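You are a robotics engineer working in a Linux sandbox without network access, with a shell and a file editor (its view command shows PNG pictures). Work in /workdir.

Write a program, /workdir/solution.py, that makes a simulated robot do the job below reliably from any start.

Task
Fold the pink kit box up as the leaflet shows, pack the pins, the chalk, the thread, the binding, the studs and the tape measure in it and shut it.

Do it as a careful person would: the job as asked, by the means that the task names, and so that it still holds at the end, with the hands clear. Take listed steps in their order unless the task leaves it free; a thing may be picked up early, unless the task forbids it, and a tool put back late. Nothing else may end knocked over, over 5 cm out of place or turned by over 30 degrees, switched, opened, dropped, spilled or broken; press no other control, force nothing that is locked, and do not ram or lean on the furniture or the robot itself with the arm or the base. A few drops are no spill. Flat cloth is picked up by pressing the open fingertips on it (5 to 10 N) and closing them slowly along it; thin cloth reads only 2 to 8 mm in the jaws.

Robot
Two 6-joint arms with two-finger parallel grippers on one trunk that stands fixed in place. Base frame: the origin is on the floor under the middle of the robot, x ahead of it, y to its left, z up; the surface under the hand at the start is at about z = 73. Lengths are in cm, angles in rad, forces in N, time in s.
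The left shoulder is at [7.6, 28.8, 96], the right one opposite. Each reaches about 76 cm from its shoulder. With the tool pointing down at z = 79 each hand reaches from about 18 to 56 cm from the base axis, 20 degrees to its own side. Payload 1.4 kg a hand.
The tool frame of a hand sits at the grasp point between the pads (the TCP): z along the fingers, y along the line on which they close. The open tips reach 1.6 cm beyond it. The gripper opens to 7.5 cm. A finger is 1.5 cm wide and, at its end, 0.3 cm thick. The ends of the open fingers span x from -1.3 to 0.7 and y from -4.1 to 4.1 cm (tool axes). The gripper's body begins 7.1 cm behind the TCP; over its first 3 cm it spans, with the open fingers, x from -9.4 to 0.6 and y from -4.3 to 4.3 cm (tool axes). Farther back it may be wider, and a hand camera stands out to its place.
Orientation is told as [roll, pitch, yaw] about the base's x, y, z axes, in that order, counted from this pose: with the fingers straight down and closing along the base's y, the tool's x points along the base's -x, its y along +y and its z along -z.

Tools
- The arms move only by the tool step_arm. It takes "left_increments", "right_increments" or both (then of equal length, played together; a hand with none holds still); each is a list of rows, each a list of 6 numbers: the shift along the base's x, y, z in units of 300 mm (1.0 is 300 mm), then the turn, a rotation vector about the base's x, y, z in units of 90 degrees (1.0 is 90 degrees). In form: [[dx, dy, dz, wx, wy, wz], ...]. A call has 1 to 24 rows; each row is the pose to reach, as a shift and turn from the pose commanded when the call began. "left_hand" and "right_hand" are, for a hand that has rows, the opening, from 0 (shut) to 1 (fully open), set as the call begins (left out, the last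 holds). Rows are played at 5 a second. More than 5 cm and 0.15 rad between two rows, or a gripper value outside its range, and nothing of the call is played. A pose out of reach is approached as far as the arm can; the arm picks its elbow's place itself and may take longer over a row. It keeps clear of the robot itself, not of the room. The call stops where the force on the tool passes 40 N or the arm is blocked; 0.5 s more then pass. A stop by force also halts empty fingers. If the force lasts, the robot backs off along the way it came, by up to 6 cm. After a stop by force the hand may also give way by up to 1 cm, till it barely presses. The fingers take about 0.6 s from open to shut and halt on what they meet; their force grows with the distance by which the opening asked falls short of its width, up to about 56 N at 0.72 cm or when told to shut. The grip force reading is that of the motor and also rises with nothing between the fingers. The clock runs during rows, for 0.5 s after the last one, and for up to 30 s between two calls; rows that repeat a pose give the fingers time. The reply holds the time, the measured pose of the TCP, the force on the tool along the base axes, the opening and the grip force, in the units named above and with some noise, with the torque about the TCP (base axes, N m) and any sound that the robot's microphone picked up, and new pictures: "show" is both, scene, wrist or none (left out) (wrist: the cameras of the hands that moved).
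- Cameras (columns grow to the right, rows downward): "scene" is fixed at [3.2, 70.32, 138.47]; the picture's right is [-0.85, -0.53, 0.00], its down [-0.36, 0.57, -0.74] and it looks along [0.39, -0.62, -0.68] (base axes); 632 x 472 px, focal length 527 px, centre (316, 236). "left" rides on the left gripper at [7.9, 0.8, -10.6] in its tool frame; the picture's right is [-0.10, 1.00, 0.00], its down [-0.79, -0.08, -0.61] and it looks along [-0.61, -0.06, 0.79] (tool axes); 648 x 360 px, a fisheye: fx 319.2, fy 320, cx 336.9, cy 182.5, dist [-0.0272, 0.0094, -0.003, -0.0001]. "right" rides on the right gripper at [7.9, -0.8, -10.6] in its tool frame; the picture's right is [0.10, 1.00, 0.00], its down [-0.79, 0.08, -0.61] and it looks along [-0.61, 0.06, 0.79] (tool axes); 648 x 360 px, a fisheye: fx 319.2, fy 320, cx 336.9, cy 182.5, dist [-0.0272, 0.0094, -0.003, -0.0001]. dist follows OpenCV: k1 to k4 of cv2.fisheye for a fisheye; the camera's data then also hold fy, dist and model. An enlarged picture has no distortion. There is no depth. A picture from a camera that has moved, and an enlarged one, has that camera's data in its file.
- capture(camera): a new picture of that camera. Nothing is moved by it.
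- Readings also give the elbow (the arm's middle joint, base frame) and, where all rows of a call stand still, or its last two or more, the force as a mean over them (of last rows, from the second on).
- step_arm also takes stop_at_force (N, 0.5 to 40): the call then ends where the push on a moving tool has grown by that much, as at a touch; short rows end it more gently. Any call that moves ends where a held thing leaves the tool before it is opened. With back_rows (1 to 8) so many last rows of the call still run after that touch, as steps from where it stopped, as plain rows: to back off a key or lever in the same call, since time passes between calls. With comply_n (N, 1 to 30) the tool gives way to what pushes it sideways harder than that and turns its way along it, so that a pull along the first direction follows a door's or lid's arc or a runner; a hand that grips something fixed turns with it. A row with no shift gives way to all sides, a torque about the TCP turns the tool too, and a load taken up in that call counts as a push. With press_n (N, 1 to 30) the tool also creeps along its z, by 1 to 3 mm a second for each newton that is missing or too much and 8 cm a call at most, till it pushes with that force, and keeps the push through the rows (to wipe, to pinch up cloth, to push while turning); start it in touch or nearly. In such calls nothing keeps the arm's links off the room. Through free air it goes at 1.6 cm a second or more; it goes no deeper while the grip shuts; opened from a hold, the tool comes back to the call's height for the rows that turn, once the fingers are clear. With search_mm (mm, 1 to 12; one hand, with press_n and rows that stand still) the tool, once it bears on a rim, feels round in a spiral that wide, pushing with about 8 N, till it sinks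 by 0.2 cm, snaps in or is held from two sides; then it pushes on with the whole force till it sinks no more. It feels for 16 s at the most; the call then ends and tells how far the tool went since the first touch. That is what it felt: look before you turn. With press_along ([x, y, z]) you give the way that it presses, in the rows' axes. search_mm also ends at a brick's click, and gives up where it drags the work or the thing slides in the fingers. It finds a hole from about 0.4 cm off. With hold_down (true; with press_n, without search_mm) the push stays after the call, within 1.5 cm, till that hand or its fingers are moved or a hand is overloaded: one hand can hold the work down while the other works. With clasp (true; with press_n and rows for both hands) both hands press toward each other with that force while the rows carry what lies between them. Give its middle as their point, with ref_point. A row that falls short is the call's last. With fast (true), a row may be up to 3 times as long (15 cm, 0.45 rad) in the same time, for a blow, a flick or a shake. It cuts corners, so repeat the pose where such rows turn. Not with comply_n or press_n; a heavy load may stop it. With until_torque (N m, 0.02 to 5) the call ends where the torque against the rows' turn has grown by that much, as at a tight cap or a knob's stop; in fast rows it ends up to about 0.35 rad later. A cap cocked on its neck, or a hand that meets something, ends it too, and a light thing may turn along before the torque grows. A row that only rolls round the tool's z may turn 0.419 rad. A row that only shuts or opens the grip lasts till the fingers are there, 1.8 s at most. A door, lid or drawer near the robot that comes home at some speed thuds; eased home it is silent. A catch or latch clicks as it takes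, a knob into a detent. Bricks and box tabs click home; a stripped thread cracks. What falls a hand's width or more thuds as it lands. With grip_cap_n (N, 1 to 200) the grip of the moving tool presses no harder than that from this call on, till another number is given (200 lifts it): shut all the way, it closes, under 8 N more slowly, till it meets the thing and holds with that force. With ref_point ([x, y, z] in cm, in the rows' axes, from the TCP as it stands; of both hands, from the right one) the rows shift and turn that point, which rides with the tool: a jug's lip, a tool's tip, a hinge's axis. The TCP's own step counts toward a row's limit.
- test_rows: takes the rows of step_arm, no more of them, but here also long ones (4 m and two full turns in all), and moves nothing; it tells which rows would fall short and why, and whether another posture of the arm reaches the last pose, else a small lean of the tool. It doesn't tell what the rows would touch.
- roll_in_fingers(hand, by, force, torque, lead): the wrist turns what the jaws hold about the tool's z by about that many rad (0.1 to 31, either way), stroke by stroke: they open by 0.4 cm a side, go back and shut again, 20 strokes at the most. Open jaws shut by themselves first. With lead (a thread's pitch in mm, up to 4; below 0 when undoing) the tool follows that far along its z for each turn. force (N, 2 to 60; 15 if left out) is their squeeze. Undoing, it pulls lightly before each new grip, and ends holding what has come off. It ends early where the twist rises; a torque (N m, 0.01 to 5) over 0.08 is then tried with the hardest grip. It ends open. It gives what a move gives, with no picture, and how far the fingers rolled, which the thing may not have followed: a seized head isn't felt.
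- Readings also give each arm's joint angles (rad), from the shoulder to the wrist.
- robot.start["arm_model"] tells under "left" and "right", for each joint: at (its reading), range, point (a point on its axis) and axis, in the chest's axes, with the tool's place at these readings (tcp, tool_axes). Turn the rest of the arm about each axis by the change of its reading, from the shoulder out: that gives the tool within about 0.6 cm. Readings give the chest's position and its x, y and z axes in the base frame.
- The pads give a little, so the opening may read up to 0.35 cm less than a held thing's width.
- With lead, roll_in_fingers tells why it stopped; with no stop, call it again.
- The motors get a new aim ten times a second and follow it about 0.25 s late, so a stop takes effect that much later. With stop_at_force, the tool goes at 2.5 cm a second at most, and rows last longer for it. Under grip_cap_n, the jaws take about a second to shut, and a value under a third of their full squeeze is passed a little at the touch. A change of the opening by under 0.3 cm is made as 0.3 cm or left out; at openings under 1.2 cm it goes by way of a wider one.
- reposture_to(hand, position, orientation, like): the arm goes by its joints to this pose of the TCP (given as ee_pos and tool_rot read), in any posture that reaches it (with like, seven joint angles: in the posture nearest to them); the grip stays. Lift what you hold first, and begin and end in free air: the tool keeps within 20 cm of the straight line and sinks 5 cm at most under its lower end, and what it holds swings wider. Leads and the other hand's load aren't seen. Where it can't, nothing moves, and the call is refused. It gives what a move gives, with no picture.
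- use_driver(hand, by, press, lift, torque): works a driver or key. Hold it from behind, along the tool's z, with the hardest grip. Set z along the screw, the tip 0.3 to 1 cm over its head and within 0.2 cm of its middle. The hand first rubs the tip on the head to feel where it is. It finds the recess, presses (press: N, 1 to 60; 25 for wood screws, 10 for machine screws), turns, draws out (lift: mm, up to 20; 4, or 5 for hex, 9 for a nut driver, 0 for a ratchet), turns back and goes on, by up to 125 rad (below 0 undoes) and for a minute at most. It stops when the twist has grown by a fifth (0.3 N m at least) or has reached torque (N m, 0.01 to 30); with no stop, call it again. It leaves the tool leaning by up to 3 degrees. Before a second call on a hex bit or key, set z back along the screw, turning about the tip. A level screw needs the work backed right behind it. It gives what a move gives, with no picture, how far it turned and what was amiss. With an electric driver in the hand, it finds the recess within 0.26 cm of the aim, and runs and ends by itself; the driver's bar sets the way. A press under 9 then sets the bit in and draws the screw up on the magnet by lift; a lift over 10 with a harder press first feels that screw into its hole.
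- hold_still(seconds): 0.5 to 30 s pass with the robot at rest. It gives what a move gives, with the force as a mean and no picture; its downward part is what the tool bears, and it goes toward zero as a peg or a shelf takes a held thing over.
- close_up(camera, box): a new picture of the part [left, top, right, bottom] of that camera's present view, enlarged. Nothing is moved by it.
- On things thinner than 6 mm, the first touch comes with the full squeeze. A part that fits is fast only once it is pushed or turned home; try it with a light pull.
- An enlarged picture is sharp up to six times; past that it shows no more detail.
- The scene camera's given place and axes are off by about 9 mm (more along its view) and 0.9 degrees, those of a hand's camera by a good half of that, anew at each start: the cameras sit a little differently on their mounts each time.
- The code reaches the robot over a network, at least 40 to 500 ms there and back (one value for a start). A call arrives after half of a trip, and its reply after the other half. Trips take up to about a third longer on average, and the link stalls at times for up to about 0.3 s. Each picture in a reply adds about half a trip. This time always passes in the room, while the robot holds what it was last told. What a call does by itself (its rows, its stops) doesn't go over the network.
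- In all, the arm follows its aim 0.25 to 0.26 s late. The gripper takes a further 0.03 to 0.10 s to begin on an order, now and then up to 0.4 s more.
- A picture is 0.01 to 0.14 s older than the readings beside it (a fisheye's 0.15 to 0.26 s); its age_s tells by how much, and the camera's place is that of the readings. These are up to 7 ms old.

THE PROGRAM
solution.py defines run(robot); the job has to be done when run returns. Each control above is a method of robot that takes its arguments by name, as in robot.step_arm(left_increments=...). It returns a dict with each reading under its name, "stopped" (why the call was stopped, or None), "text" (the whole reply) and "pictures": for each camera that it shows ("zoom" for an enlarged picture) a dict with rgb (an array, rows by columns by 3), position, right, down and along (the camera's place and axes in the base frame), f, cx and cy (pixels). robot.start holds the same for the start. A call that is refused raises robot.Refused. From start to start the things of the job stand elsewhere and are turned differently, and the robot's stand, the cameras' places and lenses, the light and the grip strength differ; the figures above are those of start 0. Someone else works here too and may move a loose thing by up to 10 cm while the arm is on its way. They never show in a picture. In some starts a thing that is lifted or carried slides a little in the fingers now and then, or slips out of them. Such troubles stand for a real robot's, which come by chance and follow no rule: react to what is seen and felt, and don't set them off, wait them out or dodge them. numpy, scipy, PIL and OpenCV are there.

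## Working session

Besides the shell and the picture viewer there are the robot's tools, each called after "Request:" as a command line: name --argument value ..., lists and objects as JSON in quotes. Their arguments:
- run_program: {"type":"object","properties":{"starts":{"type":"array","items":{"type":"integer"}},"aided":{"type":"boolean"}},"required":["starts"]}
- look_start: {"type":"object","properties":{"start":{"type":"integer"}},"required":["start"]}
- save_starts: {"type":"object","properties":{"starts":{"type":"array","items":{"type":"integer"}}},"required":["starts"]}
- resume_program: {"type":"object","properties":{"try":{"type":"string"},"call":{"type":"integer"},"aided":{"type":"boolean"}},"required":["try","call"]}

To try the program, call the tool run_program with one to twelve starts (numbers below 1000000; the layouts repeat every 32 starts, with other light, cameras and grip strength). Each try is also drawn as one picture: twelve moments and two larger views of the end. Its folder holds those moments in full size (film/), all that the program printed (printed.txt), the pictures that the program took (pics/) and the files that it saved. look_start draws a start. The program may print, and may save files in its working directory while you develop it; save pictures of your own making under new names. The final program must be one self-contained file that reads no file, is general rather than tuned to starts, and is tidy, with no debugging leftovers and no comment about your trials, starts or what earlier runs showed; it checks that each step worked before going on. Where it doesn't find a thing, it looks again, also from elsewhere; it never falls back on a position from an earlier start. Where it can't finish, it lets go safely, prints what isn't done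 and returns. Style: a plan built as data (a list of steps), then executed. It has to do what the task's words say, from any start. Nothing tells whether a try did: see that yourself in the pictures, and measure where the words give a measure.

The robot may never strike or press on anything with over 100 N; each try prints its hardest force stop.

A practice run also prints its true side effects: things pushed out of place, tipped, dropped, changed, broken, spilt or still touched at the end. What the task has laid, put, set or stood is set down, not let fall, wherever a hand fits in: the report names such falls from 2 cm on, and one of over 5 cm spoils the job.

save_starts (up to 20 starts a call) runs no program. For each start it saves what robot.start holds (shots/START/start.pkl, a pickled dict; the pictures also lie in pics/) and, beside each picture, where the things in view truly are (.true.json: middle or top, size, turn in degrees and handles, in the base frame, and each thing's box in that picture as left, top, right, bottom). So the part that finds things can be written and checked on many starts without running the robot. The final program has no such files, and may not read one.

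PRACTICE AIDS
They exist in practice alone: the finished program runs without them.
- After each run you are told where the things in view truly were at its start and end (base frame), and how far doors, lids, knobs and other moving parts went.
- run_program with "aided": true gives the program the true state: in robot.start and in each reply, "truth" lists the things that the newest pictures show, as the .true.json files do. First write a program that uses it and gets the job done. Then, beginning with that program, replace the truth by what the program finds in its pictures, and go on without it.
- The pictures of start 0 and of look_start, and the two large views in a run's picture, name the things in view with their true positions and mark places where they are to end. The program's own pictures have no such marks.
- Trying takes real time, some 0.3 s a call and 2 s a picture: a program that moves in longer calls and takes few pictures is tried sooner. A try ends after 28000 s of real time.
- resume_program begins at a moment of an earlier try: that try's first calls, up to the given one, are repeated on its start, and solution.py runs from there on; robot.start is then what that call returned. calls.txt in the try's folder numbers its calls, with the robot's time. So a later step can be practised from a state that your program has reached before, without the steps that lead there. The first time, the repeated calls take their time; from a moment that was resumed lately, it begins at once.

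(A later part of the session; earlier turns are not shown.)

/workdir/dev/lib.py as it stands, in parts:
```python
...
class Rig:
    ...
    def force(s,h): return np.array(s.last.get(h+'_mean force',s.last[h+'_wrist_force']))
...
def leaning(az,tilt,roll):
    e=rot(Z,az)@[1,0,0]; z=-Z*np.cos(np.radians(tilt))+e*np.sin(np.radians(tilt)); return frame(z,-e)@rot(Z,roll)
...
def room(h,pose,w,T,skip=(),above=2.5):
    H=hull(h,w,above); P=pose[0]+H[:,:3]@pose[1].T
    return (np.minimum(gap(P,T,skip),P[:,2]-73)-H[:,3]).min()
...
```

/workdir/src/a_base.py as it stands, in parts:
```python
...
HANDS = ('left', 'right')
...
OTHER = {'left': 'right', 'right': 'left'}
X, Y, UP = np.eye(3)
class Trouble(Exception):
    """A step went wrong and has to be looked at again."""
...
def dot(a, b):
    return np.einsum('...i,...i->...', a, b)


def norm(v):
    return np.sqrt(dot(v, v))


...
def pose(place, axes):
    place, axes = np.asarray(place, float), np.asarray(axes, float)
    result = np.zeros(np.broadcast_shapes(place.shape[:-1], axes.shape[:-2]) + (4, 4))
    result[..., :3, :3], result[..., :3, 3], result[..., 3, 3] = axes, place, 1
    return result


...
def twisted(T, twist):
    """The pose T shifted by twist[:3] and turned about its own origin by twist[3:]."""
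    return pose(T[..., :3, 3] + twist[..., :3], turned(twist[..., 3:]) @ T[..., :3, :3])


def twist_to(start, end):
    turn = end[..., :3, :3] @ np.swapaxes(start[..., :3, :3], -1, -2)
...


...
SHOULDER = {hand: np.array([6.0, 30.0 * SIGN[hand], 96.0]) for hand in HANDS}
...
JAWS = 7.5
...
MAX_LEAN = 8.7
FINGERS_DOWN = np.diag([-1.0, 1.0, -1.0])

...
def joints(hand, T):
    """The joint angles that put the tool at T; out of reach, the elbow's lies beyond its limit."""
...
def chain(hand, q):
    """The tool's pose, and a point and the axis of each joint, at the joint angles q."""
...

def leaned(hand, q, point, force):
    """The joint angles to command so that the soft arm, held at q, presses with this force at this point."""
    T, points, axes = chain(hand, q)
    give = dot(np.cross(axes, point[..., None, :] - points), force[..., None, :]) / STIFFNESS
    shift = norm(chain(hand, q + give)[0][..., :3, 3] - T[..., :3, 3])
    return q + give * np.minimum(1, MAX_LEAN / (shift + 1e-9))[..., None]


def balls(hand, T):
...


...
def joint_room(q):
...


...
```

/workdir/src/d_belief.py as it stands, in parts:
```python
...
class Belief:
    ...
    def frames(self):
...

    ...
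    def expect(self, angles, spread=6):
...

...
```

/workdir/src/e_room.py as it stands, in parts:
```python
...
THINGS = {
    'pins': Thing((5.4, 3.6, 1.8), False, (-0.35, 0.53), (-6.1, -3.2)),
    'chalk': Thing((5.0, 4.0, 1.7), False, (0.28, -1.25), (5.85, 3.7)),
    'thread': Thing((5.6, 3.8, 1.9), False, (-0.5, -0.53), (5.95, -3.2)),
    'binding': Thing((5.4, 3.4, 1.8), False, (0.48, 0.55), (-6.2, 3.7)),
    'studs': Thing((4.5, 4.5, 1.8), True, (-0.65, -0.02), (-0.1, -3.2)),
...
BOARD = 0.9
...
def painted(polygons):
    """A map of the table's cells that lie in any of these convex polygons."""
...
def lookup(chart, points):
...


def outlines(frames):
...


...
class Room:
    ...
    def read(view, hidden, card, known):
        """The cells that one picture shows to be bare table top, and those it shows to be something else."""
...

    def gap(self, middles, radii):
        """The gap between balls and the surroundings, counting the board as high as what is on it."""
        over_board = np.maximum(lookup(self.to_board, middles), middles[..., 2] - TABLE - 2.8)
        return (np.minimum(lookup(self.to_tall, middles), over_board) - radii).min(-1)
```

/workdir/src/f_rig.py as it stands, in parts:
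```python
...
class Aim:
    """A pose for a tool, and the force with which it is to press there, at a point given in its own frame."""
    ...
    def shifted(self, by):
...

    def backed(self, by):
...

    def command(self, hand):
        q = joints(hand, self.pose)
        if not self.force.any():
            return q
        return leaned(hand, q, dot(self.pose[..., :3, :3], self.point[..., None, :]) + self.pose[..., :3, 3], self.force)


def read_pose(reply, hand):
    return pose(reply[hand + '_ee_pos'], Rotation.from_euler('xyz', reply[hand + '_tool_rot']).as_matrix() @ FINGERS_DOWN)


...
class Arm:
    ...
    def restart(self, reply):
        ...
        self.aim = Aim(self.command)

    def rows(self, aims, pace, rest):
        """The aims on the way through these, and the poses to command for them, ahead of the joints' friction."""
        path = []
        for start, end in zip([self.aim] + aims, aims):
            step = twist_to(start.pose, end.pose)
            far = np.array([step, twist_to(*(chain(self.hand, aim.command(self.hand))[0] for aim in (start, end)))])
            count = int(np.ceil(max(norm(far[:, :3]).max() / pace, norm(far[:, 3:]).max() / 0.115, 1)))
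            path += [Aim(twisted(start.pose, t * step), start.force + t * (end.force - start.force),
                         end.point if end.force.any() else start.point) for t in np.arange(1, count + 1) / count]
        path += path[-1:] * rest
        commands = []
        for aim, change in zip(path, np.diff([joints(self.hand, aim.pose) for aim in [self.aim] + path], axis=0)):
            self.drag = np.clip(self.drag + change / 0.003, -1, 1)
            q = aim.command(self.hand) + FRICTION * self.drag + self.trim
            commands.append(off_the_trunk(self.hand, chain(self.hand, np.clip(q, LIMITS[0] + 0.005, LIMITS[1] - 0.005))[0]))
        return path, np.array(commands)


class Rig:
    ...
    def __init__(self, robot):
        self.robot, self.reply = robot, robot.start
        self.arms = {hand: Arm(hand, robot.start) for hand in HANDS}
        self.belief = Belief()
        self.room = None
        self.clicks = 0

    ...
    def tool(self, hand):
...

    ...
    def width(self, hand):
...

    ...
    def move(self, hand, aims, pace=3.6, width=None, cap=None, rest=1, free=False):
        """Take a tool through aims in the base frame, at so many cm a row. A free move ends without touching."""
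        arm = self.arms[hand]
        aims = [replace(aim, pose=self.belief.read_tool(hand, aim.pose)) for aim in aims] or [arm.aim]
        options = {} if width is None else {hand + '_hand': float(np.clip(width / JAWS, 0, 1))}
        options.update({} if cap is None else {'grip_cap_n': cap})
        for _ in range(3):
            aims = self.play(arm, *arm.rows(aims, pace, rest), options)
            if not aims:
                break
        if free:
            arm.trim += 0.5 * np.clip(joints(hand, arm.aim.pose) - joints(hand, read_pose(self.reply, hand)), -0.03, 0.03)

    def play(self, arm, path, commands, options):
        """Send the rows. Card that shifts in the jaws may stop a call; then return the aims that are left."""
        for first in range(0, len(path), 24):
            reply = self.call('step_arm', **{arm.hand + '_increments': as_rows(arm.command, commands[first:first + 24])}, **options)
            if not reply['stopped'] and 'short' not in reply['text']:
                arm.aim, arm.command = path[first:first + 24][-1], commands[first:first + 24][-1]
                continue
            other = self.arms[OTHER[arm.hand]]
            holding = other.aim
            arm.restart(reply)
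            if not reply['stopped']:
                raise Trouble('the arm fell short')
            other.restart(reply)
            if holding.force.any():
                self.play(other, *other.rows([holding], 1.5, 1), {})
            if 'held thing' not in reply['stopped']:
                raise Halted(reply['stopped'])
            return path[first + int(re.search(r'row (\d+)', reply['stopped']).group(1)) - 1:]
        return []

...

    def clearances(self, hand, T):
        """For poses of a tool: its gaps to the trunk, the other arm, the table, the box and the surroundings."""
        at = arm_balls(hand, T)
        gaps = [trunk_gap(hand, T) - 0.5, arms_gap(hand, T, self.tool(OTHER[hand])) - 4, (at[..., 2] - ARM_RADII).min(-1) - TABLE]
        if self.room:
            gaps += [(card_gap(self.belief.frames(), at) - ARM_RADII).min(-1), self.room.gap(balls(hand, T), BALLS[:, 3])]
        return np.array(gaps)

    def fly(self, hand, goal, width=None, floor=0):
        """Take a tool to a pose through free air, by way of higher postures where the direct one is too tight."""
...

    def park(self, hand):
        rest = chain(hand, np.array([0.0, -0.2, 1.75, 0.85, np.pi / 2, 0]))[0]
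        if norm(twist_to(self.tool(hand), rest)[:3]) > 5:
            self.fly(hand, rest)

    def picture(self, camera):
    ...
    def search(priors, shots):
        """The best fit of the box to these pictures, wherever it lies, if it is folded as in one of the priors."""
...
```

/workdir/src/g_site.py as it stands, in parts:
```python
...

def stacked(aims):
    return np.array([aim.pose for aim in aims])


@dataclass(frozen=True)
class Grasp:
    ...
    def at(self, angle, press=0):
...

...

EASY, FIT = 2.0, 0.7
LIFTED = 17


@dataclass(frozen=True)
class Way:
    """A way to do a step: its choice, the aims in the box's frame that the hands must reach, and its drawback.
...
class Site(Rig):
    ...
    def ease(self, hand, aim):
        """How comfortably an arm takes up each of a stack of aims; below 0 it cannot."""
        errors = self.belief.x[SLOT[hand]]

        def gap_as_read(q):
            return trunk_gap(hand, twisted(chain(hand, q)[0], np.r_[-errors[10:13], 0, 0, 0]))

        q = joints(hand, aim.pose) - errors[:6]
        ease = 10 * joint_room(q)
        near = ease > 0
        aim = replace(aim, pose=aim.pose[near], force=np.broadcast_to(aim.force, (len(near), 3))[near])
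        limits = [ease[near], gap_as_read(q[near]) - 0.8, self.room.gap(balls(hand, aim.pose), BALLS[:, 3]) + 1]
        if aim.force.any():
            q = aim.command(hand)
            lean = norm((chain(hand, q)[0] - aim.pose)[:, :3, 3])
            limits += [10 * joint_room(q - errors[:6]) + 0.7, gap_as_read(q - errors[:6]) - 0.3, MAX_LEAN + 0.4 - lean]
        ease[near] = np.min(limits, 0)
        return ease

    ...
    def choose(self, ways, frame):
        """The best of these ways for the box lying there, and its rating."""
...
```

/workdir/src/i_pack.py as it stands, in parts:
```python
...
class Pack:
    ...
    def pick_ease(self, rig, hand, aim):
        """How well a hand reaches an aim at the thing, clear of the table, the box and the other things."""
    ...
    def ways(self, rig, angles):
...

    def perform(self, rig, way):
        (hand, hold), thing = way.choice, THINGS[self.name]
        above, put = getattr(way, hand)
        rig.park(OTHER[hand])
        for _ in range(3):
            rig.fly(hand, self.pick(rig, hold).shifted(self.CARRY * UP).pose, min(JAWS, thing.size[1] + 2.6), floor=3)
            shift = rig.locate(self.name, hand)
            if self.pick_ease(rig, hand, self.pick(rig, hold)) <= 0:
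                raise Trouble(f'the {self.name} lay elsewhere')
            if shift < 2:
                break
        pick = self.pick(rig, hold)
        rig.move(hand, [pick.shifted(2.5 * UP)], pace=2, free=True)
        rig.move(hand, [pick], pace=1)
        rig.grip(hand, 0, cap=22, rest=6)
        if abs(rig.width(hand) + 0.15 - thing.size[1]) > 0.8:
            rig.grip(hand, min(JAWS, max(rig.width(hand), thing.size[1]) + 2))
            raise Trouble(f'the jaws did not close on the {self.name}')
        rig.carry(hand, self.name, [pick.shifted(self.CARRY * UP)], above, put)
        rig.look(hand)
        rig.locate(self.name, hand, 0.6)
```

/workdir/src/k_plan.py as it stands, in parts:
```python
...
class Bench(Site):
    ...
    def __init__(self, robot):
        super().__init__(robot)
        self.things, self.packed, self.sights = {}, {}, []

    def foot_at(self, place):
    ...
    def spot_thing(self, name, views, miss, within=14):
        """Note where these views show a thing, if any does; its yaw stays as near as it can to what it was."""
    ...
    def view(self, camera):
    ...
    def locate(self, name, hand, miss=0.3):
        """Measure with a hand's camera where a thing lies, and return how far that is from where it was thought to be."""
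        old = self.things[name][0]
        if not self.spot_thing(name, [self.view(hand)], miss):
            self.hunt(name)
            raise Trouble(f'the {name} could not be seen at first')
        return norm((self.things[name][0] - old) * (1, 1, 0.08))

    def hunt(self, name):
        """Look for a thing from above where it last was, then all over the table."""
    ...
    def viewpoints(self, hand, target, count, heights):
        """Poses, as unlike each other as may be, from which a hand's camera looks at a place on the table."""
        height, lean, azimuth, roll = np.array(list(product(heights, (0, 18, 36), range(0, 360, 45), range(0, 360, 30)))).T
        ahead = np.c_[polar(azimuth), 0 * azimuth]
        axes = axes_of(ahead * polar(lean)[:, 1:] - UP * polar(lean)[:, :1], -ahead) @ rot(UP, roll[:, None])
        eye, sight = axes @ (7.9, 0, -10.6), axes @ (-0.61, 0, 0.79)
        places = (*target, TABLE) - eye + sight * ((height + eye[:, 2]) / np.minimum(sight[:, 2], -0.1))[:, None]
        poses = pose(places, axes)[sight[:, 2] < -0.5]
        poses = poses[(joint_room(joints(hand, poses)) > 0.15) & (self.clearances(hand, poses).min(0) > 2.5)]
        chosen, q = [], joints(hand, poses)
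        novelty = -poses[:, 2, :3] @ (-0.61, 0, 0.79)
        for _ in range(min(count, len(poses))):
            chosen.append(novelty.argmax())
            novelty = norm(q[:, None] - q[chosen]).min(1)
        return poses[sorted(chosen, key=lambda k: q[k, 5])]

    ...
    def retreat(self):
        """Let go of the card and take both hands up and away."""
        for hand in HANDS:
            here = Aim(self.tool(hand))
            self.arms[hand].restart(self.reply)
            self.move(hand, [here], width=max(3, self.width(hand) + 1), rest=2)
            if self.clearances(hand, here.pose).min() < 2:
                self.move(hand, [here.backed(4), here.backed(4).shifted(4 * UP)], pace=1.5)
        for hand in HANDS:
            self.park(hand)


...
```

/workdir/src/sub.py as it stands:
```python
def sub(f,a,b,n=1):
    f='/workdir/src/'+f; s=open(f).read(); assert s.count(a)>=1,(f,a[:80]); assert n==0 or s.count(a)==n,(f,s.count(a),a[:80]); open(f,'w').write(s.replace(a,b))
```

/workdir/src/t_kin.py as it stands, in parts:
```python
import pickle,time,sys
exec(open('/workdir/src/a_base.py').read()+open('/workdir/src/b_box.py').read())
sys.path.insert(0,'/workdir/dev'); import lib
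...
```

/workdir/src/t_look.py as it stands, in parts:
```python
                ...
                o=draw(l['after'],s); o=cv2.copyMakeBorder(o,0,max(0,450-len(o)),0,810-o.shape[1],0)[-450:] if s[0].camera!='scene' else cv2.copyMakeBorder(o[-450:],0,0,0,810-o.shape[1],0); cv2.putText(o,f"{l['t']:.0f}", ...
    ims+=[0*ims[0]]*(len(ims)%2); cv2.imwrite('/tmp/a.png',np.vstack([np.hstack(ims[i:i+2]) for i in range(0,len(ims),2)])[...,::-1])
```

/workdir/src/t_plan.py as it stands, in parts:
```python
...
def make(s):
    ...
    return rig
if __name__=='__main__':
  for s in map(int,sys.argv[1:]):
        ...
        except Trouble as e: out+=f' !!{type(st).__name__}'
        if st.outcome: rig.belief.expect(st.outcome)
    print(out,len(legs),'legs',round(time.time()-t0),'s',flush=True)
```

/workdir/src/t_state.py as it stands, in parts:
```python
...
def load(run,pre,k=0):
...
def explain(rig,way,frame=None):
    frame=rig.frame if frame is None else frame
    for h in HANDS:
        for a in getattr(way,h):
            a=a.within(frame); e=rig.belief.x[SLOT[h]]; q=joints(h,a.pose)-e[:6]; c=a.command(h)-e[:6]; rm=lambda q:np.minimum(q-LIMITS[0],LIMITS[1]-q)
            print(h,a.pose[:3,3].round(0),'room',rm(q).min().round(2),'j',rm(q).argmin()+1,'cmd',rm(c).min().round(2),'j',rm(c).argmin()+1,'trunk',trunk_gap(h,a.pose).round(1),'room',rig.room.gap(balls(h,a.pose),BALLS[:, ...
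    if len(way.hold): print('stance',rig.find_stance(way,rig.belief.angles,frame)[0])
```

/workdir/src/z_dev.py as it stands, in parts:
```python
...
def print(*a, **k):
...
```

```bash
cd /workdir; grep -h "short" runs/077_*/detail.txt | cut -c1-300 | head; grep -h "short" runs/078*/printed.txt | cut -c1-500 | head -8; ls runs | tail -8; grep -h "STOP" runs/077_*/detail.txt | cut -c1-200 | sed -e 's/^[0-9]* //' -e 's/[0-9.]\+/N/g' | sort | uniq -c | sort -rn | head
```

```text
959 STOP None ['right hand out of reach, approached as far as the arm can: row 4 (row 4: the arm would meet the other arm; short by 0.9 cm and 0.0 rad)']
While drawing back: the arm fell short
961 STOP None ['left hand out of reach, approached as far as the arm can: row 3 (row 3: the arm would meet the other arm; short by 0.9 cm and 0.0 rad)']
While drawing back: the arm fell short
963 STOP None ['left hand out of reach, approached as far as the arm can: row 1 (row 1: the arm would meet the other arm; short by 1.3 cm and 0.0 rad)']
While drawing back: the arm fell short
967 STOP None ['left hand out of reach, approached as far as the arm can: row 1 (row 1: the arm would meet the other arm; short by 0.3 cm and 0.0 rad)']
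While drawing back: the arm fell short
969 STOP None ['left hand out of reach, approached as far as the arm can: row 1 (row 1: the arm would meet the other arm; short by 0.5 cm and 0.0 rad)']
While drawing back: the arm fell short
['right hand out of reach, approached as far as the arm can: row 5 (row 5: the arm would meet the other arm; short by 1.2 cm and 0.0 rad)', "right joints allow a turn about the tool's z of: [1.396, 0.0]"] [30.2, -6.67, 96.74] [0.01, 0.002, 0.003]
["right hand out of reach, approached as far as the arm can: row 5 (row 5: the arm would meet the robot's body; short by 3.0 cm and 0.0 rad)", "right joints allow a turn about the tool's z of: [1.047, 0.0]"] [17.46, -23.07, 88.29] [0.005, 0.002, 0.0]
074_start28
075_start28
076_start28
077_start0
077_start1
077_start3
077_start5
078_start0
     15 STOP None ["right hand out of reach, approached as far as the arm can: row N (row N: the arm would meet the robot's body; short by N cm and N rad)"]
      5 STOP None ['left hand out of reach, approached as far as the arm can: row N (row N: the arm would meet the other arm; short by N cm and N rad)']
      3 STOP stopped in row N (left hand): the held thing left the tool; the commanded pose is now the measured one []
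      2 STOP stopped in row N (left hand): the force on the tool passed its limit at N N (the readings are from after the stop); the commanded pose is now the measured one []
      1 STOP stopped in row N (right hand): the arm was blocked (hand on something outside); the commanded pose is now the measured one []
      1 STOP None ['right hand out of reach, approached as far as the arm can: row N (row N: the arm would meet the other arm; short by N cm and N rad)']
```

```bash
cd /workdir; cat src/d_belief.py
```

```text
# ---------------------------------------------------------------- the estimate

def finger_outline():
    """Points, directions and outward sides along the open fingers' edges, as the hand's camera sees them."""
    outer = np.array([(0.6, 0.27, 1.6), (0.6, 0.5, 0.6), (0.6, 0.6, -0.7), (0.6, 1.28, -2.4), (0.6, 2.17, -4.4)])
    inner = np.array([(-0.64, 0.07, 1.6), (-1.34, 0.02, 0.55), (-2.3, 0.06, -0.5), (-3.35, 0.15, -1.65), (-4.6, 0.25, -2.9)])
    rows = [np.array([a + (b - a) * t + Y * JAWS / 2, unit(b - a), Y * side]) * (1, s, 1)
            for s in (1, -1) for line, side in ((outer, 1), (inner, -1))
            for a, b in zip(line, line[1:]) for t in (0.2, 0.5, 0.8)]
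    return np.moveaxis(rows, 1, 0)


def state_layout():
    """Where each unknown lies in the state, and how uncertain it is at first."""
    spreads = {'scene': [0.8] * 3 + [0.015] * 3, 'box': [0.0] * (3 + len(CREASES))}
    for hand in HANDS:
        offsets, sags, base = [0.035] * 6, [0.001, 0.002, 0.005, 0.005], [0.4] * 3 + [0.012] * 2
        spreads[hand] = offsets + sags + base + [0.006] * 3 + [0.003] * 6
        spreads[hand, 'mount'] = [0.5] * 3 + [0.008] * 3
    ends = np.cumsum([len(s) for s in spreads.values()])
    return {key: np.arange(end - len(s), end) for (key, s), end in zip(spreads.items(), ends)}, np.concatenate(list(spreads.values()))


SLOT, FIRST_SPREAD = state_layout()
FIRST_GUESS = np.zeros(len(FIRST_SPREAD))
FIRST_GUESS[[SLOT[hand][6:10] for hand in HANDS]] = 0.001, 0.001, 0.011, 0.011
FINGER_OUTLINE = finger_outline()


def arm_errors(hand, T, about):
    """The twist (rows) about a point that each unknown of an arm (columns) gives to its tool.

    The unknowns: joint offsets, sag under the arm's weight, the base's shift and tilt, link lengths, joint play.
    """
    tool, points, axes = chain(hand, joints(hand, T))
    turns = np.concatenate([np.cross(axes, about - points), axes], -1)
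    links = np.diff(points[1:5], axis=0)
    masses = np.r_[points[1:4] + links / 2, points[4] + np.outer((2, 8), tool[:3, 2])]
    loads = np.triu(dot(axes[1:5, None], np.cross(masses - points[1:5, None], -UP))) @ LINK_MASS * 0.0981
    tilts = np.c_[np.cross([X, Y], about - points[0]), [X, Y]]
    return np.r_[turns, turns[1:5] * loads[:, None], np.eye(3, 6), tilts, links @ np.eye(3, 6), turns].T


@dataclass
class Belief:
    """A Kalman filter over the errors of both arms and all cameras, the box's place and its creases' angles."""
    x: np.ndarray = field(default_factory=FIRST_GUESS.copy)
    P: np.ndarray = field(default_factory=lambda: np.diag(FIRST_SPREAD ** 2))

    def copy(self):
        return Belief(self.x.copy(), self.P.copy())

    @property
    def spot(self):
        return self.x[SLOT['box'][:3]]

    @property
    def angles(self):
        return dict(zip(CREASES, self.x[SLOT['box'][3:]]))

    def frames(self):
        return lying(self.spot) @ fold(self.angles)

    def reset(self, slots, values, spreads):
        self.x[slots] = values
        self.P[slots], self.P[:, slots] = 0, 0
        self.P[slots, slots] = np.square(spreads)

    def expect(self, angles, spread=6):
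        self.reset(SLOT['box'][[3 + CREASES.index(crease) for crease in angles]], list(angles.values()), spread)

    def supposing(self, angles):
        guess = self.copy()
        guess.expect(angles, 8)
        return guess

    def expect_spot(self, spot, shift=1.0, turn=3.0):
        self.reset(SLOT['box'][:3], spot, (shift, shift, turn))

    def loosen(self, shift, turn, bend):
        """The box may have moved, and the creases that have been worked may have given."""
        slots = SLOT['box']
        self.P[slots, slots] += np.square([shift, shift, turn] + [bend if abs(a) > 4 else 0.2 * bend for a in self.angles.values()])

    def arm_moved(self, hand, travel):
        """The play in the joints changes as they travel."""
        slots, kept = SLOT[hand][-6:], np.exp(-travel / 0.6)
        self.x[slots] *= kept
        self.P[slots] *= kept
        self.P[:, slots] *= kept
        self.P[slots, slots] += (1 - kept ** 2) * FIRST_SPREAD[slots] ** 2

    def true_tool(self, hand, read):
        return twisted(read, arm_errors(hand, read, read[:3, 3]) @ self.x[SLOT[hand]])

    def read_tool(self, hand, true):
        """What the arm reads when its tool truly is at this pose."""
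        read = true
        for _ in range(2):
            read = twisted(true, -arm_errors(hand, read, read[:3, 3]) @ self.x[SLOT[hand]])
        return read

    def camera_errors(self, view, tool):
        """The twist of a camera about its own place, as a linear map of the state."""
        errors = np.zeros((6, len(self.x)))
        if view.camera == 'scene':
            errors[:, SLOT['scene']] = np.eye(6)
        else:
            errors[:, SLOT[view.camera]] = arm_errors(view.camera, tool, view.origin)
            errors[:, SLOT[view.camera, 'mount']] = np.kron(np.eye(2), tool[:3, :3])
        return errors

    def true_view(self, view, tool):
        return replace(view, at=twisted(view.at, self.camera_errors(view, tool) @ self.x))

    def absorb(self, image, predict, mapping, noise, widest=40):
        """Fit the state to edges in an image, from coarse to fine; return which of them agree, and which are in view.

        predict() gives the edges' pixels, normals and slopes by the quantities that mapping draws from the state.
        """
        start, gain = self.x.copy(), self.P @ mapping.T
        prior = mapping @ gain
        for shrink in (1, 0.6, 0.35, 0.2, 0.1, 0, 0):
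            pixels, normals, slopes, blur = predict()
            reach = np.maximum(3, shrink * np.minimum(3.5 * np.sqrt(dot(slopes @ prior, slopes)), widest))
            offsets, found, in_view = find_falls(image, pixels, normals, reach)
            wanted, misses, scale = offsets + slopes @ (mapping @ (self.x - start)), offsets, np.hypot(blur, reach / 3)
            for _ in range(4):
                weights = found / (1 + (misses / scale) ** 2) / (noise * scale) ** 2
                information = slopes.T * weights @ slopes
                blend = np.linalg.inv(np.eye(len(prior)) + information @ prior)
                pull = blend @ (slopes.T * weights @ wanted)
                misses = wanted - slopes @ (prior @ pull)
            self.x = start + gain @ pull
        self.P = self.P - gain @ blend @ information @ gain.T
        self.P = (self.P + self.P.T) / 2
        return found & in_view & (abs(misses) < 1.5 * scale), in_view

    def see_fingers(self, view, tool):
        """Learn from the open fingers how a hand's camera sits on its mount."""
        slots, seat = SLOT[view.camera, 'mount'], np.linalg.inv(tool) @ view.at
        points = FINGER_OUTLINE[0]

        def predict():
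            mounted = replace(view, at=twisted(seat, self.x[slots]))
            pixels, normals = mounted.normals(*FINGER_OUTLINE)
            slopes = mounted.slopes(points, normals)
            return pixels, normals, -np.c_[slopes, np.cross(points - mounted.origin, slopes)], 0

        darkness = np.clip((135 - cv2.GaussianBlur(view.rgb.max(-1).astype(np.float32), (0, 0), 0.7)) / 65, 0, 1)
        self.absorb(darkness, predict, np.eye(len(self.x))[slots], 0.6)

    def see_box(self, view, tool, image):
        """Learn from the card's edges where the box is, how it is folded, and where the camera truly is.

        Return for each panel how many points of its edges agree with the picture, and how many are in view.
        """
        errors, panels = self.camera_errors(view, tool), []
        hinges = np.array([(*BLANK[name].hinge, 0) for name in CREASES])
        axes = np.cross([(*BLANK[name].outward, 0) for name in CREASES], UP)

        def predict():
            true, frames = replace(view, at=twisted(view.at, errors @ self.x)), self.frames()
            chosen, points, pixels, normals = card_edges(true, frames)
            panels[:], slopes = RIM_PANEL[chosen], true.slopes(points, normals)
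            pivots = dot(frames[:, :3, :3], np.r_[[0 * UP], hinges][:, None]) + frames[:, :3, 3]
            turns = dot(frames[:, :3, :3], np.r_[[UP], axes][:, None])
            swings = np.radians(dot(np.cross(turns, points[:, None] - pivots), slopes[:, None]))
            swings[:, 1:] *= RIDES[RIM_PANEL[chosen]]
            by_camera = -np.c_[slopes, np.cross(points - true.origin, slopes)]
            return pixels, normals, np.c_[by_camera, slopes[:, :2], swings], 0.04 * norm(slopes)

        verdicts = self.absorb(image, predict, np.r_[errors, np.eye(len(self.x))[SLOT['box']]], 2.0)
        return np.array([np.bincount(np.array(panels, int), verdict, len(PANELS)) for verdict in verdicts])



@dataclass(frozen=True)
class Shot:
    """A picture, the pose read for the tool that carries its camera, the pixels that the robot hides, and the pink."""
    view: View
    tool: np.ndarray
    hidden: np.ndarray
    pink: np.ndarray

    @cached_property
    def patches(self):
        """The connected patches of pink, numbered from 1."""
        return ndimage.label(self.pink > 0.5)[0]

    @cached_property
    def wood(self):
        red, blue, _ = log_colour(self.view.rgb)
        return (self.pink < 0.5) & (red > 0.05) & (blue < -0.15) & (blue > -0.7)

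    def overlap(self, belief):
        """The area where the believed card is pink; and that where it is bare table, or the pink goes on beyond it."""
        true = belief.true_view(self.view, self.tool)
        drawn = true.silhouette(belief.frames())
        touched = np.bincount(self.patches[drawn], minlength=self.patches.max() + 1) > 20
        pink = touched[self.patches] & (self.patches > 0)
        pixel = (norm(true.origin - (*belief.spot[:2], TABLE)) / true.focal[0]) ** 2
        return pixel * np.array([(drawn & pink).sum(), np.where(drawn, self.wood, pink).sum()])


@dataclass(frozen=True)
class Fit:
    """A guess and what pictures make of it.

    For each panel: how many edge points agree with them and how many show; and the areas that do and do not match.
    """
    guess: Belief
    belief: Belief
    agree: np.ndarray
    shown: np.ndarray
    matched: float
    unmatched: float

    @classmethod
    def of(cls, guess, shots):
        belief = guess.copy()
        edges = sum(belief.see_box(shot.view, shot.tool, shot.pink) for shot in shots)
        return cls(guess, belief, *edges, *sum(shot.overlap(belief) for shot in shots))

    @classmethod
    def best(cls, guesses, shots):
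        """The best fit among guesses, of which the first is the likeliest."""
        first, *others = (cls.of(guess, shots) for guess in guesses)
        return max([first] + [fit for fit in others if fit.score > first.score + 3], key=lambda fit: fit.score)

    @property
    def score(self):
        return 1.6 * self.agree.sum() - 0.6 * self.shown.sum() + 0.3 * (self.matched - self.unmatched)

    @property
    def cover(self):
        return self.matched / max(self.matched + self.unmatched, 30)

    @property
    def share(self):
        return self.agree.sum() / max(self.shown.sum(), 40)

    def holds(self, share, cover, points=0):
        return self.share >= share and self.cover >= cover and self.agree.sum() >= points

    def mended(self, shots):
        """Where the edges of what turns on a crease do not agree, try out all angles of that crease."""
        fit = self
        for crease, rides in zip(CREASES, RIDES.T):
            if fit.shown[rides].sum() > 10 and fit.agree[rides].sum() < 0.5 * fit.shown[rides].sum():
                other = Fit.best([fit.guess.supposing({crease: angle}) for angle in range(0, 115, 14)], shots)
                agreeing = other.agree[rides].sum() > max(8, 0.65 * other.shown[rides].sum())
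                if agreeing and other.score > fit.score + 8 and other.holds(0.6, 0.88):
                    fit = other
        return fit
```

```bash
cd /workdir/src; cat > /tmp/ed.py <<'EOF'
exec(open('/workdir/src/sub.py').read())
sub('f_rig.py','''            other = self.arms[OTHER[arm.hand]]
            holding = other.aim
            arm.restart(reply)
            if not reply['stopped']:
                raise Trouble('the arm fell short')
            other.restart(reply)
''','''            if not reply['stopped']:
                arm.fell_short(reply['text'], path[first:], commands[first:])
                raise Trouble('the arm fell short')
            other = self.arms[OTHER[arm.hand]]
            holding = other.aim
            arm.restart(reply)
            other.restart(reply)
''')
sub('f_rig.py','''    def rows(self, aims, pace, rest):''','''    def fell_short(self, text, path, commands):
        """The command has ended part way along the row that the reply names."""
        row, *lack = map(float, re.search(r'\\(row (\\d+):.*?short by ([\\d.]+) cm and ([\\d.]+) rad', text).groups())
        poses = np.array([[self.command, self.aim.pose], *zip(commands, stacked(path))])
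        steps = twist_to(poses[int(row) - 1], poses[int(row)])
        weights = np.array([1, 20])
        lengths = weights * norm(steps[0].reshape(2, 3))
        share = np.clip(1 - weights * lack @ lengths / (lengths @ lengths + 1e-9), 0, 1)
        self.command, aim = twisted(poses[int(row) - 1], share * steps)
        self.aim = Aim(aim)

    def rows(self, aims, pace, rest):''')
sub('f_rig.py','''def read_pose(reply, hand):''','''def stacked(aims):
    return np.array([aim.pose for aim in aims])


def read_pose(reply, hand):''')
sub('g_site.py','''def stacked(aims):
    return np.array([aim.pose for aim in aims])


''','')
sub('f_rig.py','''            arm.trim += 0.5 * np.clip(joints(hand, arm.aim.pose) - joints(hand, read_pose(self.reply, hand)), -0.03, 0.03)
''','''            miss = joints(hand, arm.aim.pose) - joints(hand, read_pose(self.reply, hand))
            arm.trim = np.clip(arm.trim + 0.5 * np.clip(miss, -0.03, 0.03), -0.03, 0.03)
''')
sub('f_rig.py','''    def park(self, hand):
        rest = chain(hand, np.array([0.0, -0.2, 1.75, 0.85, np.pi / 2, 0]))[0]
        if norm(twist_to(self.tool(hand), rest)[:3]) > 5:
            self.fly(hand, rest)
''','''    def parked(self, hand):
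        return norm(twist_to(self.tool(hand), chain(hand, PARKED)[0])[:3]) < 5

    def park(self, hand):
        if not self.parked(hand):
            self.fly(hand, chain(hand, PARKED)[0])
''')
sub('a_base.py','''FINGERS_DOWN = ''','''PARKED = np.array([0.0, -0.2, 1.75, 0.85, np.pi / 2, 0])
FINGERS_DOWN = ''')
sub('k_plan.py','''        """Let go of the card and take both hands up and away."""
        for hand in HANDS:
            here = Aim(self.tool(hand))
            self.arms[hand].restart(self.reply)
            self.move(hand, [here], width=max(3, self.width(hand) + 1), rest=2)
            if self.clearances(hand, here.pose).min() < 2:
                self.move(hand, [here.backed(4), here.backed(4).shifted(4 * UP)], pace=1.5)
        for hand in HANDS:
            self.park(hand)
''','''        """Let go of the card and take both hands up and away, whichever can go first."""
        for hand in 2 * HANDS:
            if not self.parked(hand):
                with suppress(Trouble):
                    here = Aim(self.tool(hand))
                    self.move(hand, [here], pace=2, width=max(3, self.width(hand) + 1), rest=2)
                    if self.clearances(hand, here.pose)[2:].min() < 2:
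                        self.move(hand, [here.backed(4), here.backed(4).shifted(4 * UP)], pace=1.5)
                with suppress(Trouble):
                    self.park(hand)
''')
sub('k_plan.py','''        poses = poses[(joint_room(joints(hand, poses)) > 0.15) & (self.clearances(hand, poses).min(0) > 2.5)]
''','''        q = joints(hand, poses)
        poses = poses[(joint_room(q) > 0.15) & (abs(q[:, 0]) < 1.22) & (self.clearances(hand, poses).min(0) > 2.5)]
''')
sub('k_plan.py','''        if not self.spot_thing(name, [self.view(hand)], miss):
            self.hunt(name)
            raise Trouble(f'the {name} could not be seen at first')
        return norm((self.things[name][0] - old) * (1, 1, 0.08))
''','''        if self.spot_thing(name, [self.view(hand)], miss):
            return norm((self.things[name][0] - old) * (1, 1, 0.08))
        self.hunt(name)
        return np.inf
''')
sub('i_pack.py','''    def perform(self, rig, way):
        (hand, hold), thing = way.choice, THINGS[self.name]
        above, put = getattr(way, hand)
        rig.park(OTHER[hand])
        for _ in range(3):
            rig.fly(hand, self.pick(rig, hold).shifted(self.CARRY * UP).pose, min(JAWS, thing.size[1] + 2.6), floor=3)
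            shift = rig.locate(self.name, hand)
            if self.pick_ease(rig, hand, self.pick(rig, hold)) <= 0:
                raise Trouble(f'the {self.name} lay elsewhere')
            if shift < 2:
                break
        pick = self.pick(rig, hold)
''','''    def hover(self, rig, hand, hold):
        """Bring the open hand over the thing, following it if it has moved, and return the aim to pick it up at."""
        for _ in range(3):
            rig.park(OTHER[hand])
            rig.fly(hand, self.pick(rig, hold).shifted(self.CARRY * UP).pose, min(JAWS, THINGS[self.name].size[1] + 2.6), floor=3)
            shift = rig.locate(self.name, hand)
            if self.pick_ease(rig, hand, self.pick(rig, hold)) <= 0:
                raise Trouble(f'the {self.name} lay elsewhere')
            if shift < 2:
                return self.pick(rig, hold)
        raise Trouble(f'the {self.name} is not to be made out from above')

    def perform(self, rig, way):
        (hand, hold), thing = way.choice, THINGS[self.name]
        above, put = getattr(way, hand)
        pick = self.hover(rig, hand, hold)
''')
EOF
python3 /tmp/ed.py; ./build.sh; cd /workdir; ls runs/077_start0/state_*; cat > /tmp/x.py <<'EOF'
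exec(open('/workdir/src/t_state.py').read())
for pre in ('07','08'):
    rig,plan=load('077_0',pre,-1); st=plan[int(pre)]; r,way=rig.choose(st.ways(rig,rig.belief.angles),rig.frame); print(st,r,rig.belief.spot); explain(rig,way)
    explain(rig,Way(None,[],[replace(way.stance,force=-14*UP)]))
EOF
python3 /tmp/x.py
```

```text
2281 ../solution.py
runs/077_start0/state_00_0111.7.pkl
runs/077_start0/state_00_0136.8.pkl
runs/077_start0/state_01_0160.1.pkl
runs/077_start0/state_02_0210.7.pkl
runs/077_start0/state_02_0234.7.pkl
runs/077_start0/state_02_0258.0.pkl
runs/077_start0/state_02_0281.2.pkl
runs/077_start0/state_03_0304.5.pkl
runs/077_start0/state_04_0355.1.pkl
runs/077_start0/state_04_0383.4.pkl
runs/077_start0/state_05_0445.9.pkl
runs/077_start0/state_06_0513.6.pkl
runs/077_start0/state_06_0543.7.pkl
runs/077_start0/state_07_0567.4.pkl
runs/077_start0/state_07_0654.9.pkl
runs/077_start0/state_08_0712.7.pkl
runs/077_start0/state_09_0784.5.pkl
runs/077_start0/state_10_0850.9.pkl
runs/077_start0/state_10_0888.5.pkl
runs/077_start0/state_11_0952.4.pkl
runs/077_start0/state_11_0964.6.pkl
runs/077_start0/state_11_0972.4.pkl
runs/077_start0/state_11_1006.1.pkl
runs/077_start0/state_11_1111.0.pkl
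runs/077_start0/state_12_1028.6.pkl
runs/077_start0/state_12_1060.2.pkl
runs/077_start0/state_12_1134.9.pkl
runs/077_start0/state_13_1185.7.pkl
runs/077_start0/state_13_1209.8.pkl
runs/077_start0/state_14_1234.0.pkl
runs/077_start0/state_14_1262.2.pkl
runs/077_start0/state_15_1313.0.pkl
runs/077_start0/state_15_1345.4.pkl
runs/077_start0/state_16_1370.0.pkl
runs/077_start0/state_17_1417.9.pkl
runs/077_start0/state_17_1495.4.pkl
runs/077_start0/state_18_1527.1.pkl
runs/077_start0/state_19_1630.1.pkl
runs/077_start0/state_20_1660.1.pkl
runs/077_start0/state_21_1687.4.pkl
runs/077_start0/state_22_1713.7.pkl
runs/077_start0/state_23_1742.1.pkl
runs/077_start0/state_23_1774.3.pkl
runs/077_start0/state_24_1870.8.pkl
raising the front wall 0.3142747099172247 [  34.55   33.67 -168.6 ]
left [27. 55. 80.] room 0.17 j 4 cmd 0.17 j 4 trunk 13.1 room 1.5 lean 0.0
left [28. 51. 76.] room 0.41 j 4 cmd 0.41 j 4 trunk 12.2 room 5.3 lean 0.0
left [28. 49. 77.] room 0.44 j 4 cmd 0.5 j 4 trunk 11.1 room 6.9 lean 1.7
left [29. 46. 82.] room 0.74 j 4 cmd 0.68 j 4 trunk 7.8 room 14.7 lean 2.2
left [30. 40. 83.] room 0.87 j 4 cmd 0.86 j 4 trunk 8.2 room 23.2 lean 2.0
stance 0.3142747099172247
right [31. 30. 75.] room 0.36 j 6 cmd 0.38 j 6 trunk 5.4 room 27.9 lean 8.8
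locking the inner wall 0.3243952875002716 [  34.56   33.65 -168.37]
left [26. 50. 88.] room 0.65 j 4 cmd 0.65 j 4 trunk 10.4 room 12.2 lean 0.0
left [26. 50. 82.] room 0.88 j 4 cmd 0.88 j 4 trunk 8.3 room 12.2 lean 0.0
left [28. 41. 82.] room 0.87 j 3 cmd 0.86 j 3 trunk 7.4 room 20.7 lean 1.7
left [28. 40. 77.] room 0.79 j 3 cmd 0.79 j 3 trunk 3.0 room 21.7 lean 0.3
left [29. 40. 76.] room 0.64 j 4 cmd 0.73 j 4 trunk 9.3 room 21.2 lean 6.1
stance 0.3243952875002716
right [31. 28. 75.] room 0.29 j 3 cmd 0.33 j 3 trunk 6.0 room 27.4 lean 8.8
```

```bash
cd /workdir/src; cat > /tmp/ed.py <<'EOF'
exec(open('/workdir/src/sub.py').read())
sub('a_base.py','''def leaned(hand, q, point, force):
    """The joint angles to command so that the soft arm, held at q, presses with this force at this point."""
''','''def leaned(hand, q, point, force):
    """The joint angles to command so that the soft arm, held at q, presses with this force at this point.

    Also how far beyond the tool the whole force takes the command; no more than MAX_LEAN of that is given.
    """
''')
sub('a_base.py','''    return q + give * np.minimum(1, MAX_LEAN / (shift + 1e-9))[..., None]
''','''    return q + give * np.minimum(1, MAX_LEAN / (shift + 1e-9))[..., None], shift
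''')
sub('f_rig.py','''    def command(self, hand):
        q = joints(hand, self.pose)
        if not self.force.any():
            return q
        return leaned(hand, q, dot(self.pose[..., :3, :3], self.point[..., None, :]) + self.pose[..., :3, 3], self.force)
''','''    def leaning(self, hand):
        point = dot(self.pose[..., :3, :3], self.point[..., None, :]) + self.pose[..., :3, 3]
        return leaned(hand, joints(hand, self.pose), point, self.force)

    def command(self, hand):
        return self.leaning(hand)[0] if self.force.any() else joints(hand, self.pose)
''')
sub('g_site.py','''            q = aim.command(hand)
            lean = norm((chain(hand, q)[0] - aim.pose)[:, :3, 3])
            limits += [10 * joint_room(q - errors[:6]) + 0.7, gap_as_read(q - errors[:6]) - 0.3, MAX_LEAN + 0.4 - lean]
''','''            q, lean = aim.leaning(hand)
            limits += [10 * joint_room(q - errors[:6]) + 0.7, gap_as_read(q - errors[:6]) - 0.3, MAX_LEAN + 0.7 - NEEDED[hand] * lean]
''')
sub('g_site.py','''EASY, FIT = 2.0, 0.7
''','''EASY, FIT = 2.0, 0.7
# The share of an aim's force that must be reached; the right hand only holds down.
NEEDED = {'left': 1.0, 'right': 0.68}
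''')
EOF
python3 /tmp/ed.py; python3 /tmp/x.py | grep -v "^left"; cat > /tmp/rm.py <<'EOF'
import sys; a=sys.argv[1:]; sys.argv=sys.argv[:1]
exec(open('/workdir/src/t_plan.py').read().split("if __name__")[0])
ims=[]
for s in map(int,a):
    rig=make(s); r=rig.room; im=np.full((*PLANE.shape[:2],3),60,np.uint8); im[r.to_edge>0]=(150,190,210); im[r.to_board<0]=(200,200,200); im[r.to_tall<0]=(0,0,160); im[painted(outlines(rig.belief.frames()))]=(200,130,255)
    for n,(p,f) in rig.things.items(): cv2.circle(im,tuple(int(v) for v in ((p[:2]-CORNER)/CELL)[::-1]),4,(0,120,0),-1)
    for h in HANDS: cv2.circle(im,tuple(int(v) for v in ((SHOULDER[h][:2]-CORNER)/CELL)[::-1]),5,(255,255,255),-1)
    im[::20,::2]=0; im[::2,::20]=0
    im=cv2.resize(im[::-1,::-1],(480,330),interpolation=cv2.INTER_NEAREST); cv2.putText(im,str(s),(5,25),0,.9,(255,255,255),2)
    sc=cv2.resize(rig.reply['pictures']['scene']['rgb'][...,::-1],(442,330)); ims.append(np.hstack([im,sc]))
if len(ims)%2: ims.append(0*ims[0])
cv2.imwrite('/tmp/a.png',np.vstack([np.hstack(ims[i:i+2]) for i in range(0,len(ims),2)]))
EOF
python3 /tmp/rm.py 2 4 5 3 25 19
```

```text
raising the front wall 0.8231629076217342 [  34.55   33.67 -168.6 ]
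stance 0.8231629076217342
right [31. 28. 75.] room 0.29 j 3 cmd 0.33 j 3 trunk 6.0 room 27.5 lean 8.8
locking the inner wall 0.6480694545403436 [  34.56   33.65 -168.37]
stance 0.6480694545403436
right [31. 28. 75.] room 0.29 j 3 cmd 0.33 j 3 trunk 6.0 room 27.4 lean 8.8
```

View /tmp/a.png

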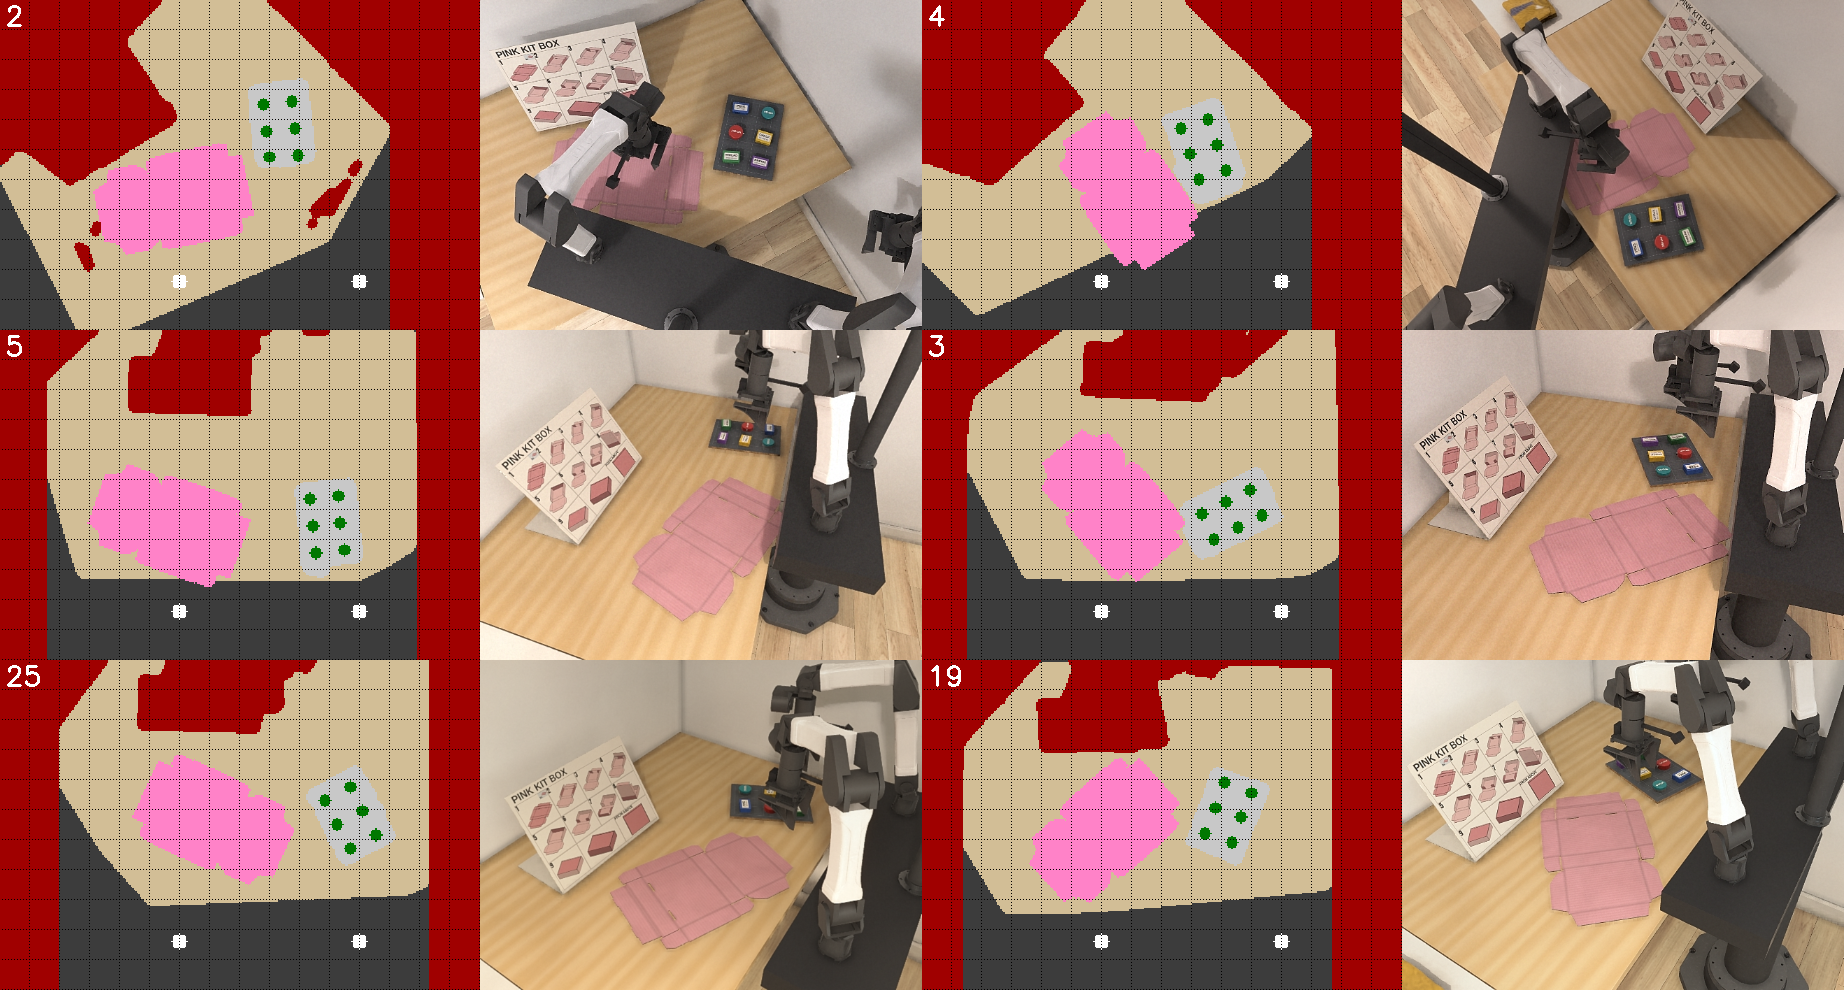

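```bash
cd /workdir/src; cat > /tmp/ed.py <<'EOF'
exec(open('/workdir/src/sub.py').read())
sub('e_room.py','''    def gap(self, middles, radii):
        """The gap between balls and the surroundings, counting the board as high as what is on it."""
        over_board = np.maximum(lookup(self.to_board, middles), middles[..., 2] - TABLE - 2.8)
        return (np.minimum(lookup(self.to_tall, middles), over_board) - radii).min(-1)
''','''    def gap(self, middles, radii, load):
        """The gap between balls and the surroundings, with things of this height on the board."""
        over_board = np.maximum(lookup(self.to_board, middles), middles[..., 2] - TABLE - BOARD - load)
        return (np.minimum(lookup(self.to_tall, middles), over_board) - radii).min(-1)
''')
sub('f_rig.py','''self.room.gap(balls(hand, T), BALLS[:, 3])]''','''self.room_gap(hand, T)]''')
sub('g_site.py','''self.room.gap(balls(hand, aim.pose), BALLS[:, 3]) + 1]''','''self.room_gap(hand, aim.pose) + 1]''')
sub('f_rig.py','''    def clearances(self, hand, T):''','''    def room_gap(self, hand, T):
        load = max((thing.size[2] for name, thing in THINGS.items() if name not in self.packed), default=0)
        return self.room.gap(balls(hand, T), BALLS[:, 3], load)

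    def clearances(self, hand, T):''')
sub('f_rig.py','''        self.room = None
''','''        self.room, self.things, self.packed = None, {}, {}
''')
sub('k_plan.py','''        self.things, self.packed, self.sights = {}, {}, []
''','''        self.sights = []
''')
sub('t_state.py','''rig.room.gap(balls(h,a.pose),BALLS[:,3])''','''rig.room_gap(h,a.pose)''')
sub('t_plan.py','''        if st.outcome: rig.belief.expect(st.outcome)
''','''        if st.outcome: rig.belief.expect(st.outcome)
        if isinstance(st,Pack): rig.packed[st.name]=0
''')
EOF
python3 /tmp/ed.py; (python3 t_plan.py 3 5 19 10 > /tmp/p1.txt 2>&1 &  python3 t_plan.py 25 22 11 26 > /tmp/p2.txt 2>&1; wait); cat /tmp/p1.txt /tmp/p2.txt
```

```text
3 [ 36.3  22.3 -50. ]: Pr0.8 >(32,30,-98) Fo Pr Fo Ea0.7 >(52,22,-158) Ea Pr >(36,34,-152) Ra0.4 Ro0.4 >(40,38,-158) Ea Ea >(58,42,112) Pr Fo Pr Fo >(34,16,10) Pr Fo Pa Pa Pa Pa Pa Pa >(32,16,10) Cr0.5 Sh0.5 7 legs 78 s
5 [ 32.8  27.1 -19.3]: >drag(41,31,-19) Pr1.0 >drag(45,33,-19) >(33,29,-97) Fo Pr Fo >(39,27,-175) Ea Ea Pr Ra Ro0.7 Ea Ea >(57,49,119) Pr Fo Pr Fo >(33,9,5) Pr Fo Pa Pa Pa Pa Pa Pa Cr0.7 Sh 6 legs 38 s
19 [47.1 24.2 41.9]: Pr0.8 Fo0.8 >(41,26,-24) >(33,30,-108) Pr Fo Ea >(39,22,-12) Ea0.3 Pr >(33,34,-162) Ra1.0 Ro0.8 Ea Ea >(53,58,132) Pr Fo Pr Fo >(33,12,6) Pr Fo Pa Pa Pa Pa Pa Pa Cr Sh 6 legs 30 s
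10 [ 42.5  18.8 -74.6]: Pr Fo >(36,27,-111) Pr Fo Ea >(38,33,-177) Ea Pr >(34,31,-171) Ra Ro0.6 Ea Ea >(62,33,81) Pr Fo Pr1.0 Fo >(50,33,51) Pr Fo Pa Pa Pa Pa >(32,15,9) Pa Pa Cr0.7 Sh0.7 6 legs 35 s
25 [ 49.   24.7 155.1]: !!Prise !!Fold >(41,25,-121) Pr Fo Ea >(39,27,-175) Ea Pr Ra Ro0.7 Ea Ea >(61,23,71) Pr Fo Pr Fo Pr0.7 Fo >(39,1,41) Pa Pa Pa Pa Pa Pa >(31,11,5) Cr Sh 5 legs 47 s
22 [ 52.4  23.9 -15. ]: >drag(42,34,-15) Pr1.0 >drag(46,34,-15) >(34,28,-105) Fo Pr Fo Ea >(36,34,177) Ea Pr >(34,32,-165) Ra Ro0.7 Ea Ea >(62,32,81) Pr Fo Pr Fo >(46,16,27) Pr Fo Pa Pa Pa Pa Pa Pa >(30,10,3) Cr Sh 8 legs 52 s
11 [ 41.1  18.9 -90.1]: Pr Fo Pr0.9 >(39,27,-120) Fo Ea >(37,33,180) Ea Pr Ra0.6 Ro0.3 Ea Ea >(59,39,108) Pr Fo Pr Fo >(33,11,6) Pr Fo Pa Pa Pa Pa Pa Pa >(29,9,-0) Cr Sh 5 legs 40 s
26 [38.8 23.4 46.8]: Pr >(37,25,71) Fo Pr Fo >(37,31,179) Ea Ea Pr Ra0.9 Ro0.6 Ea Ea >(59,43,113) Pr Fo Pr Fo >(33,9,-1) Pr Fo Pa Pa Pa Pa Pa Pa >(33,11,5) Cr Sh 5 legs 39 s
```

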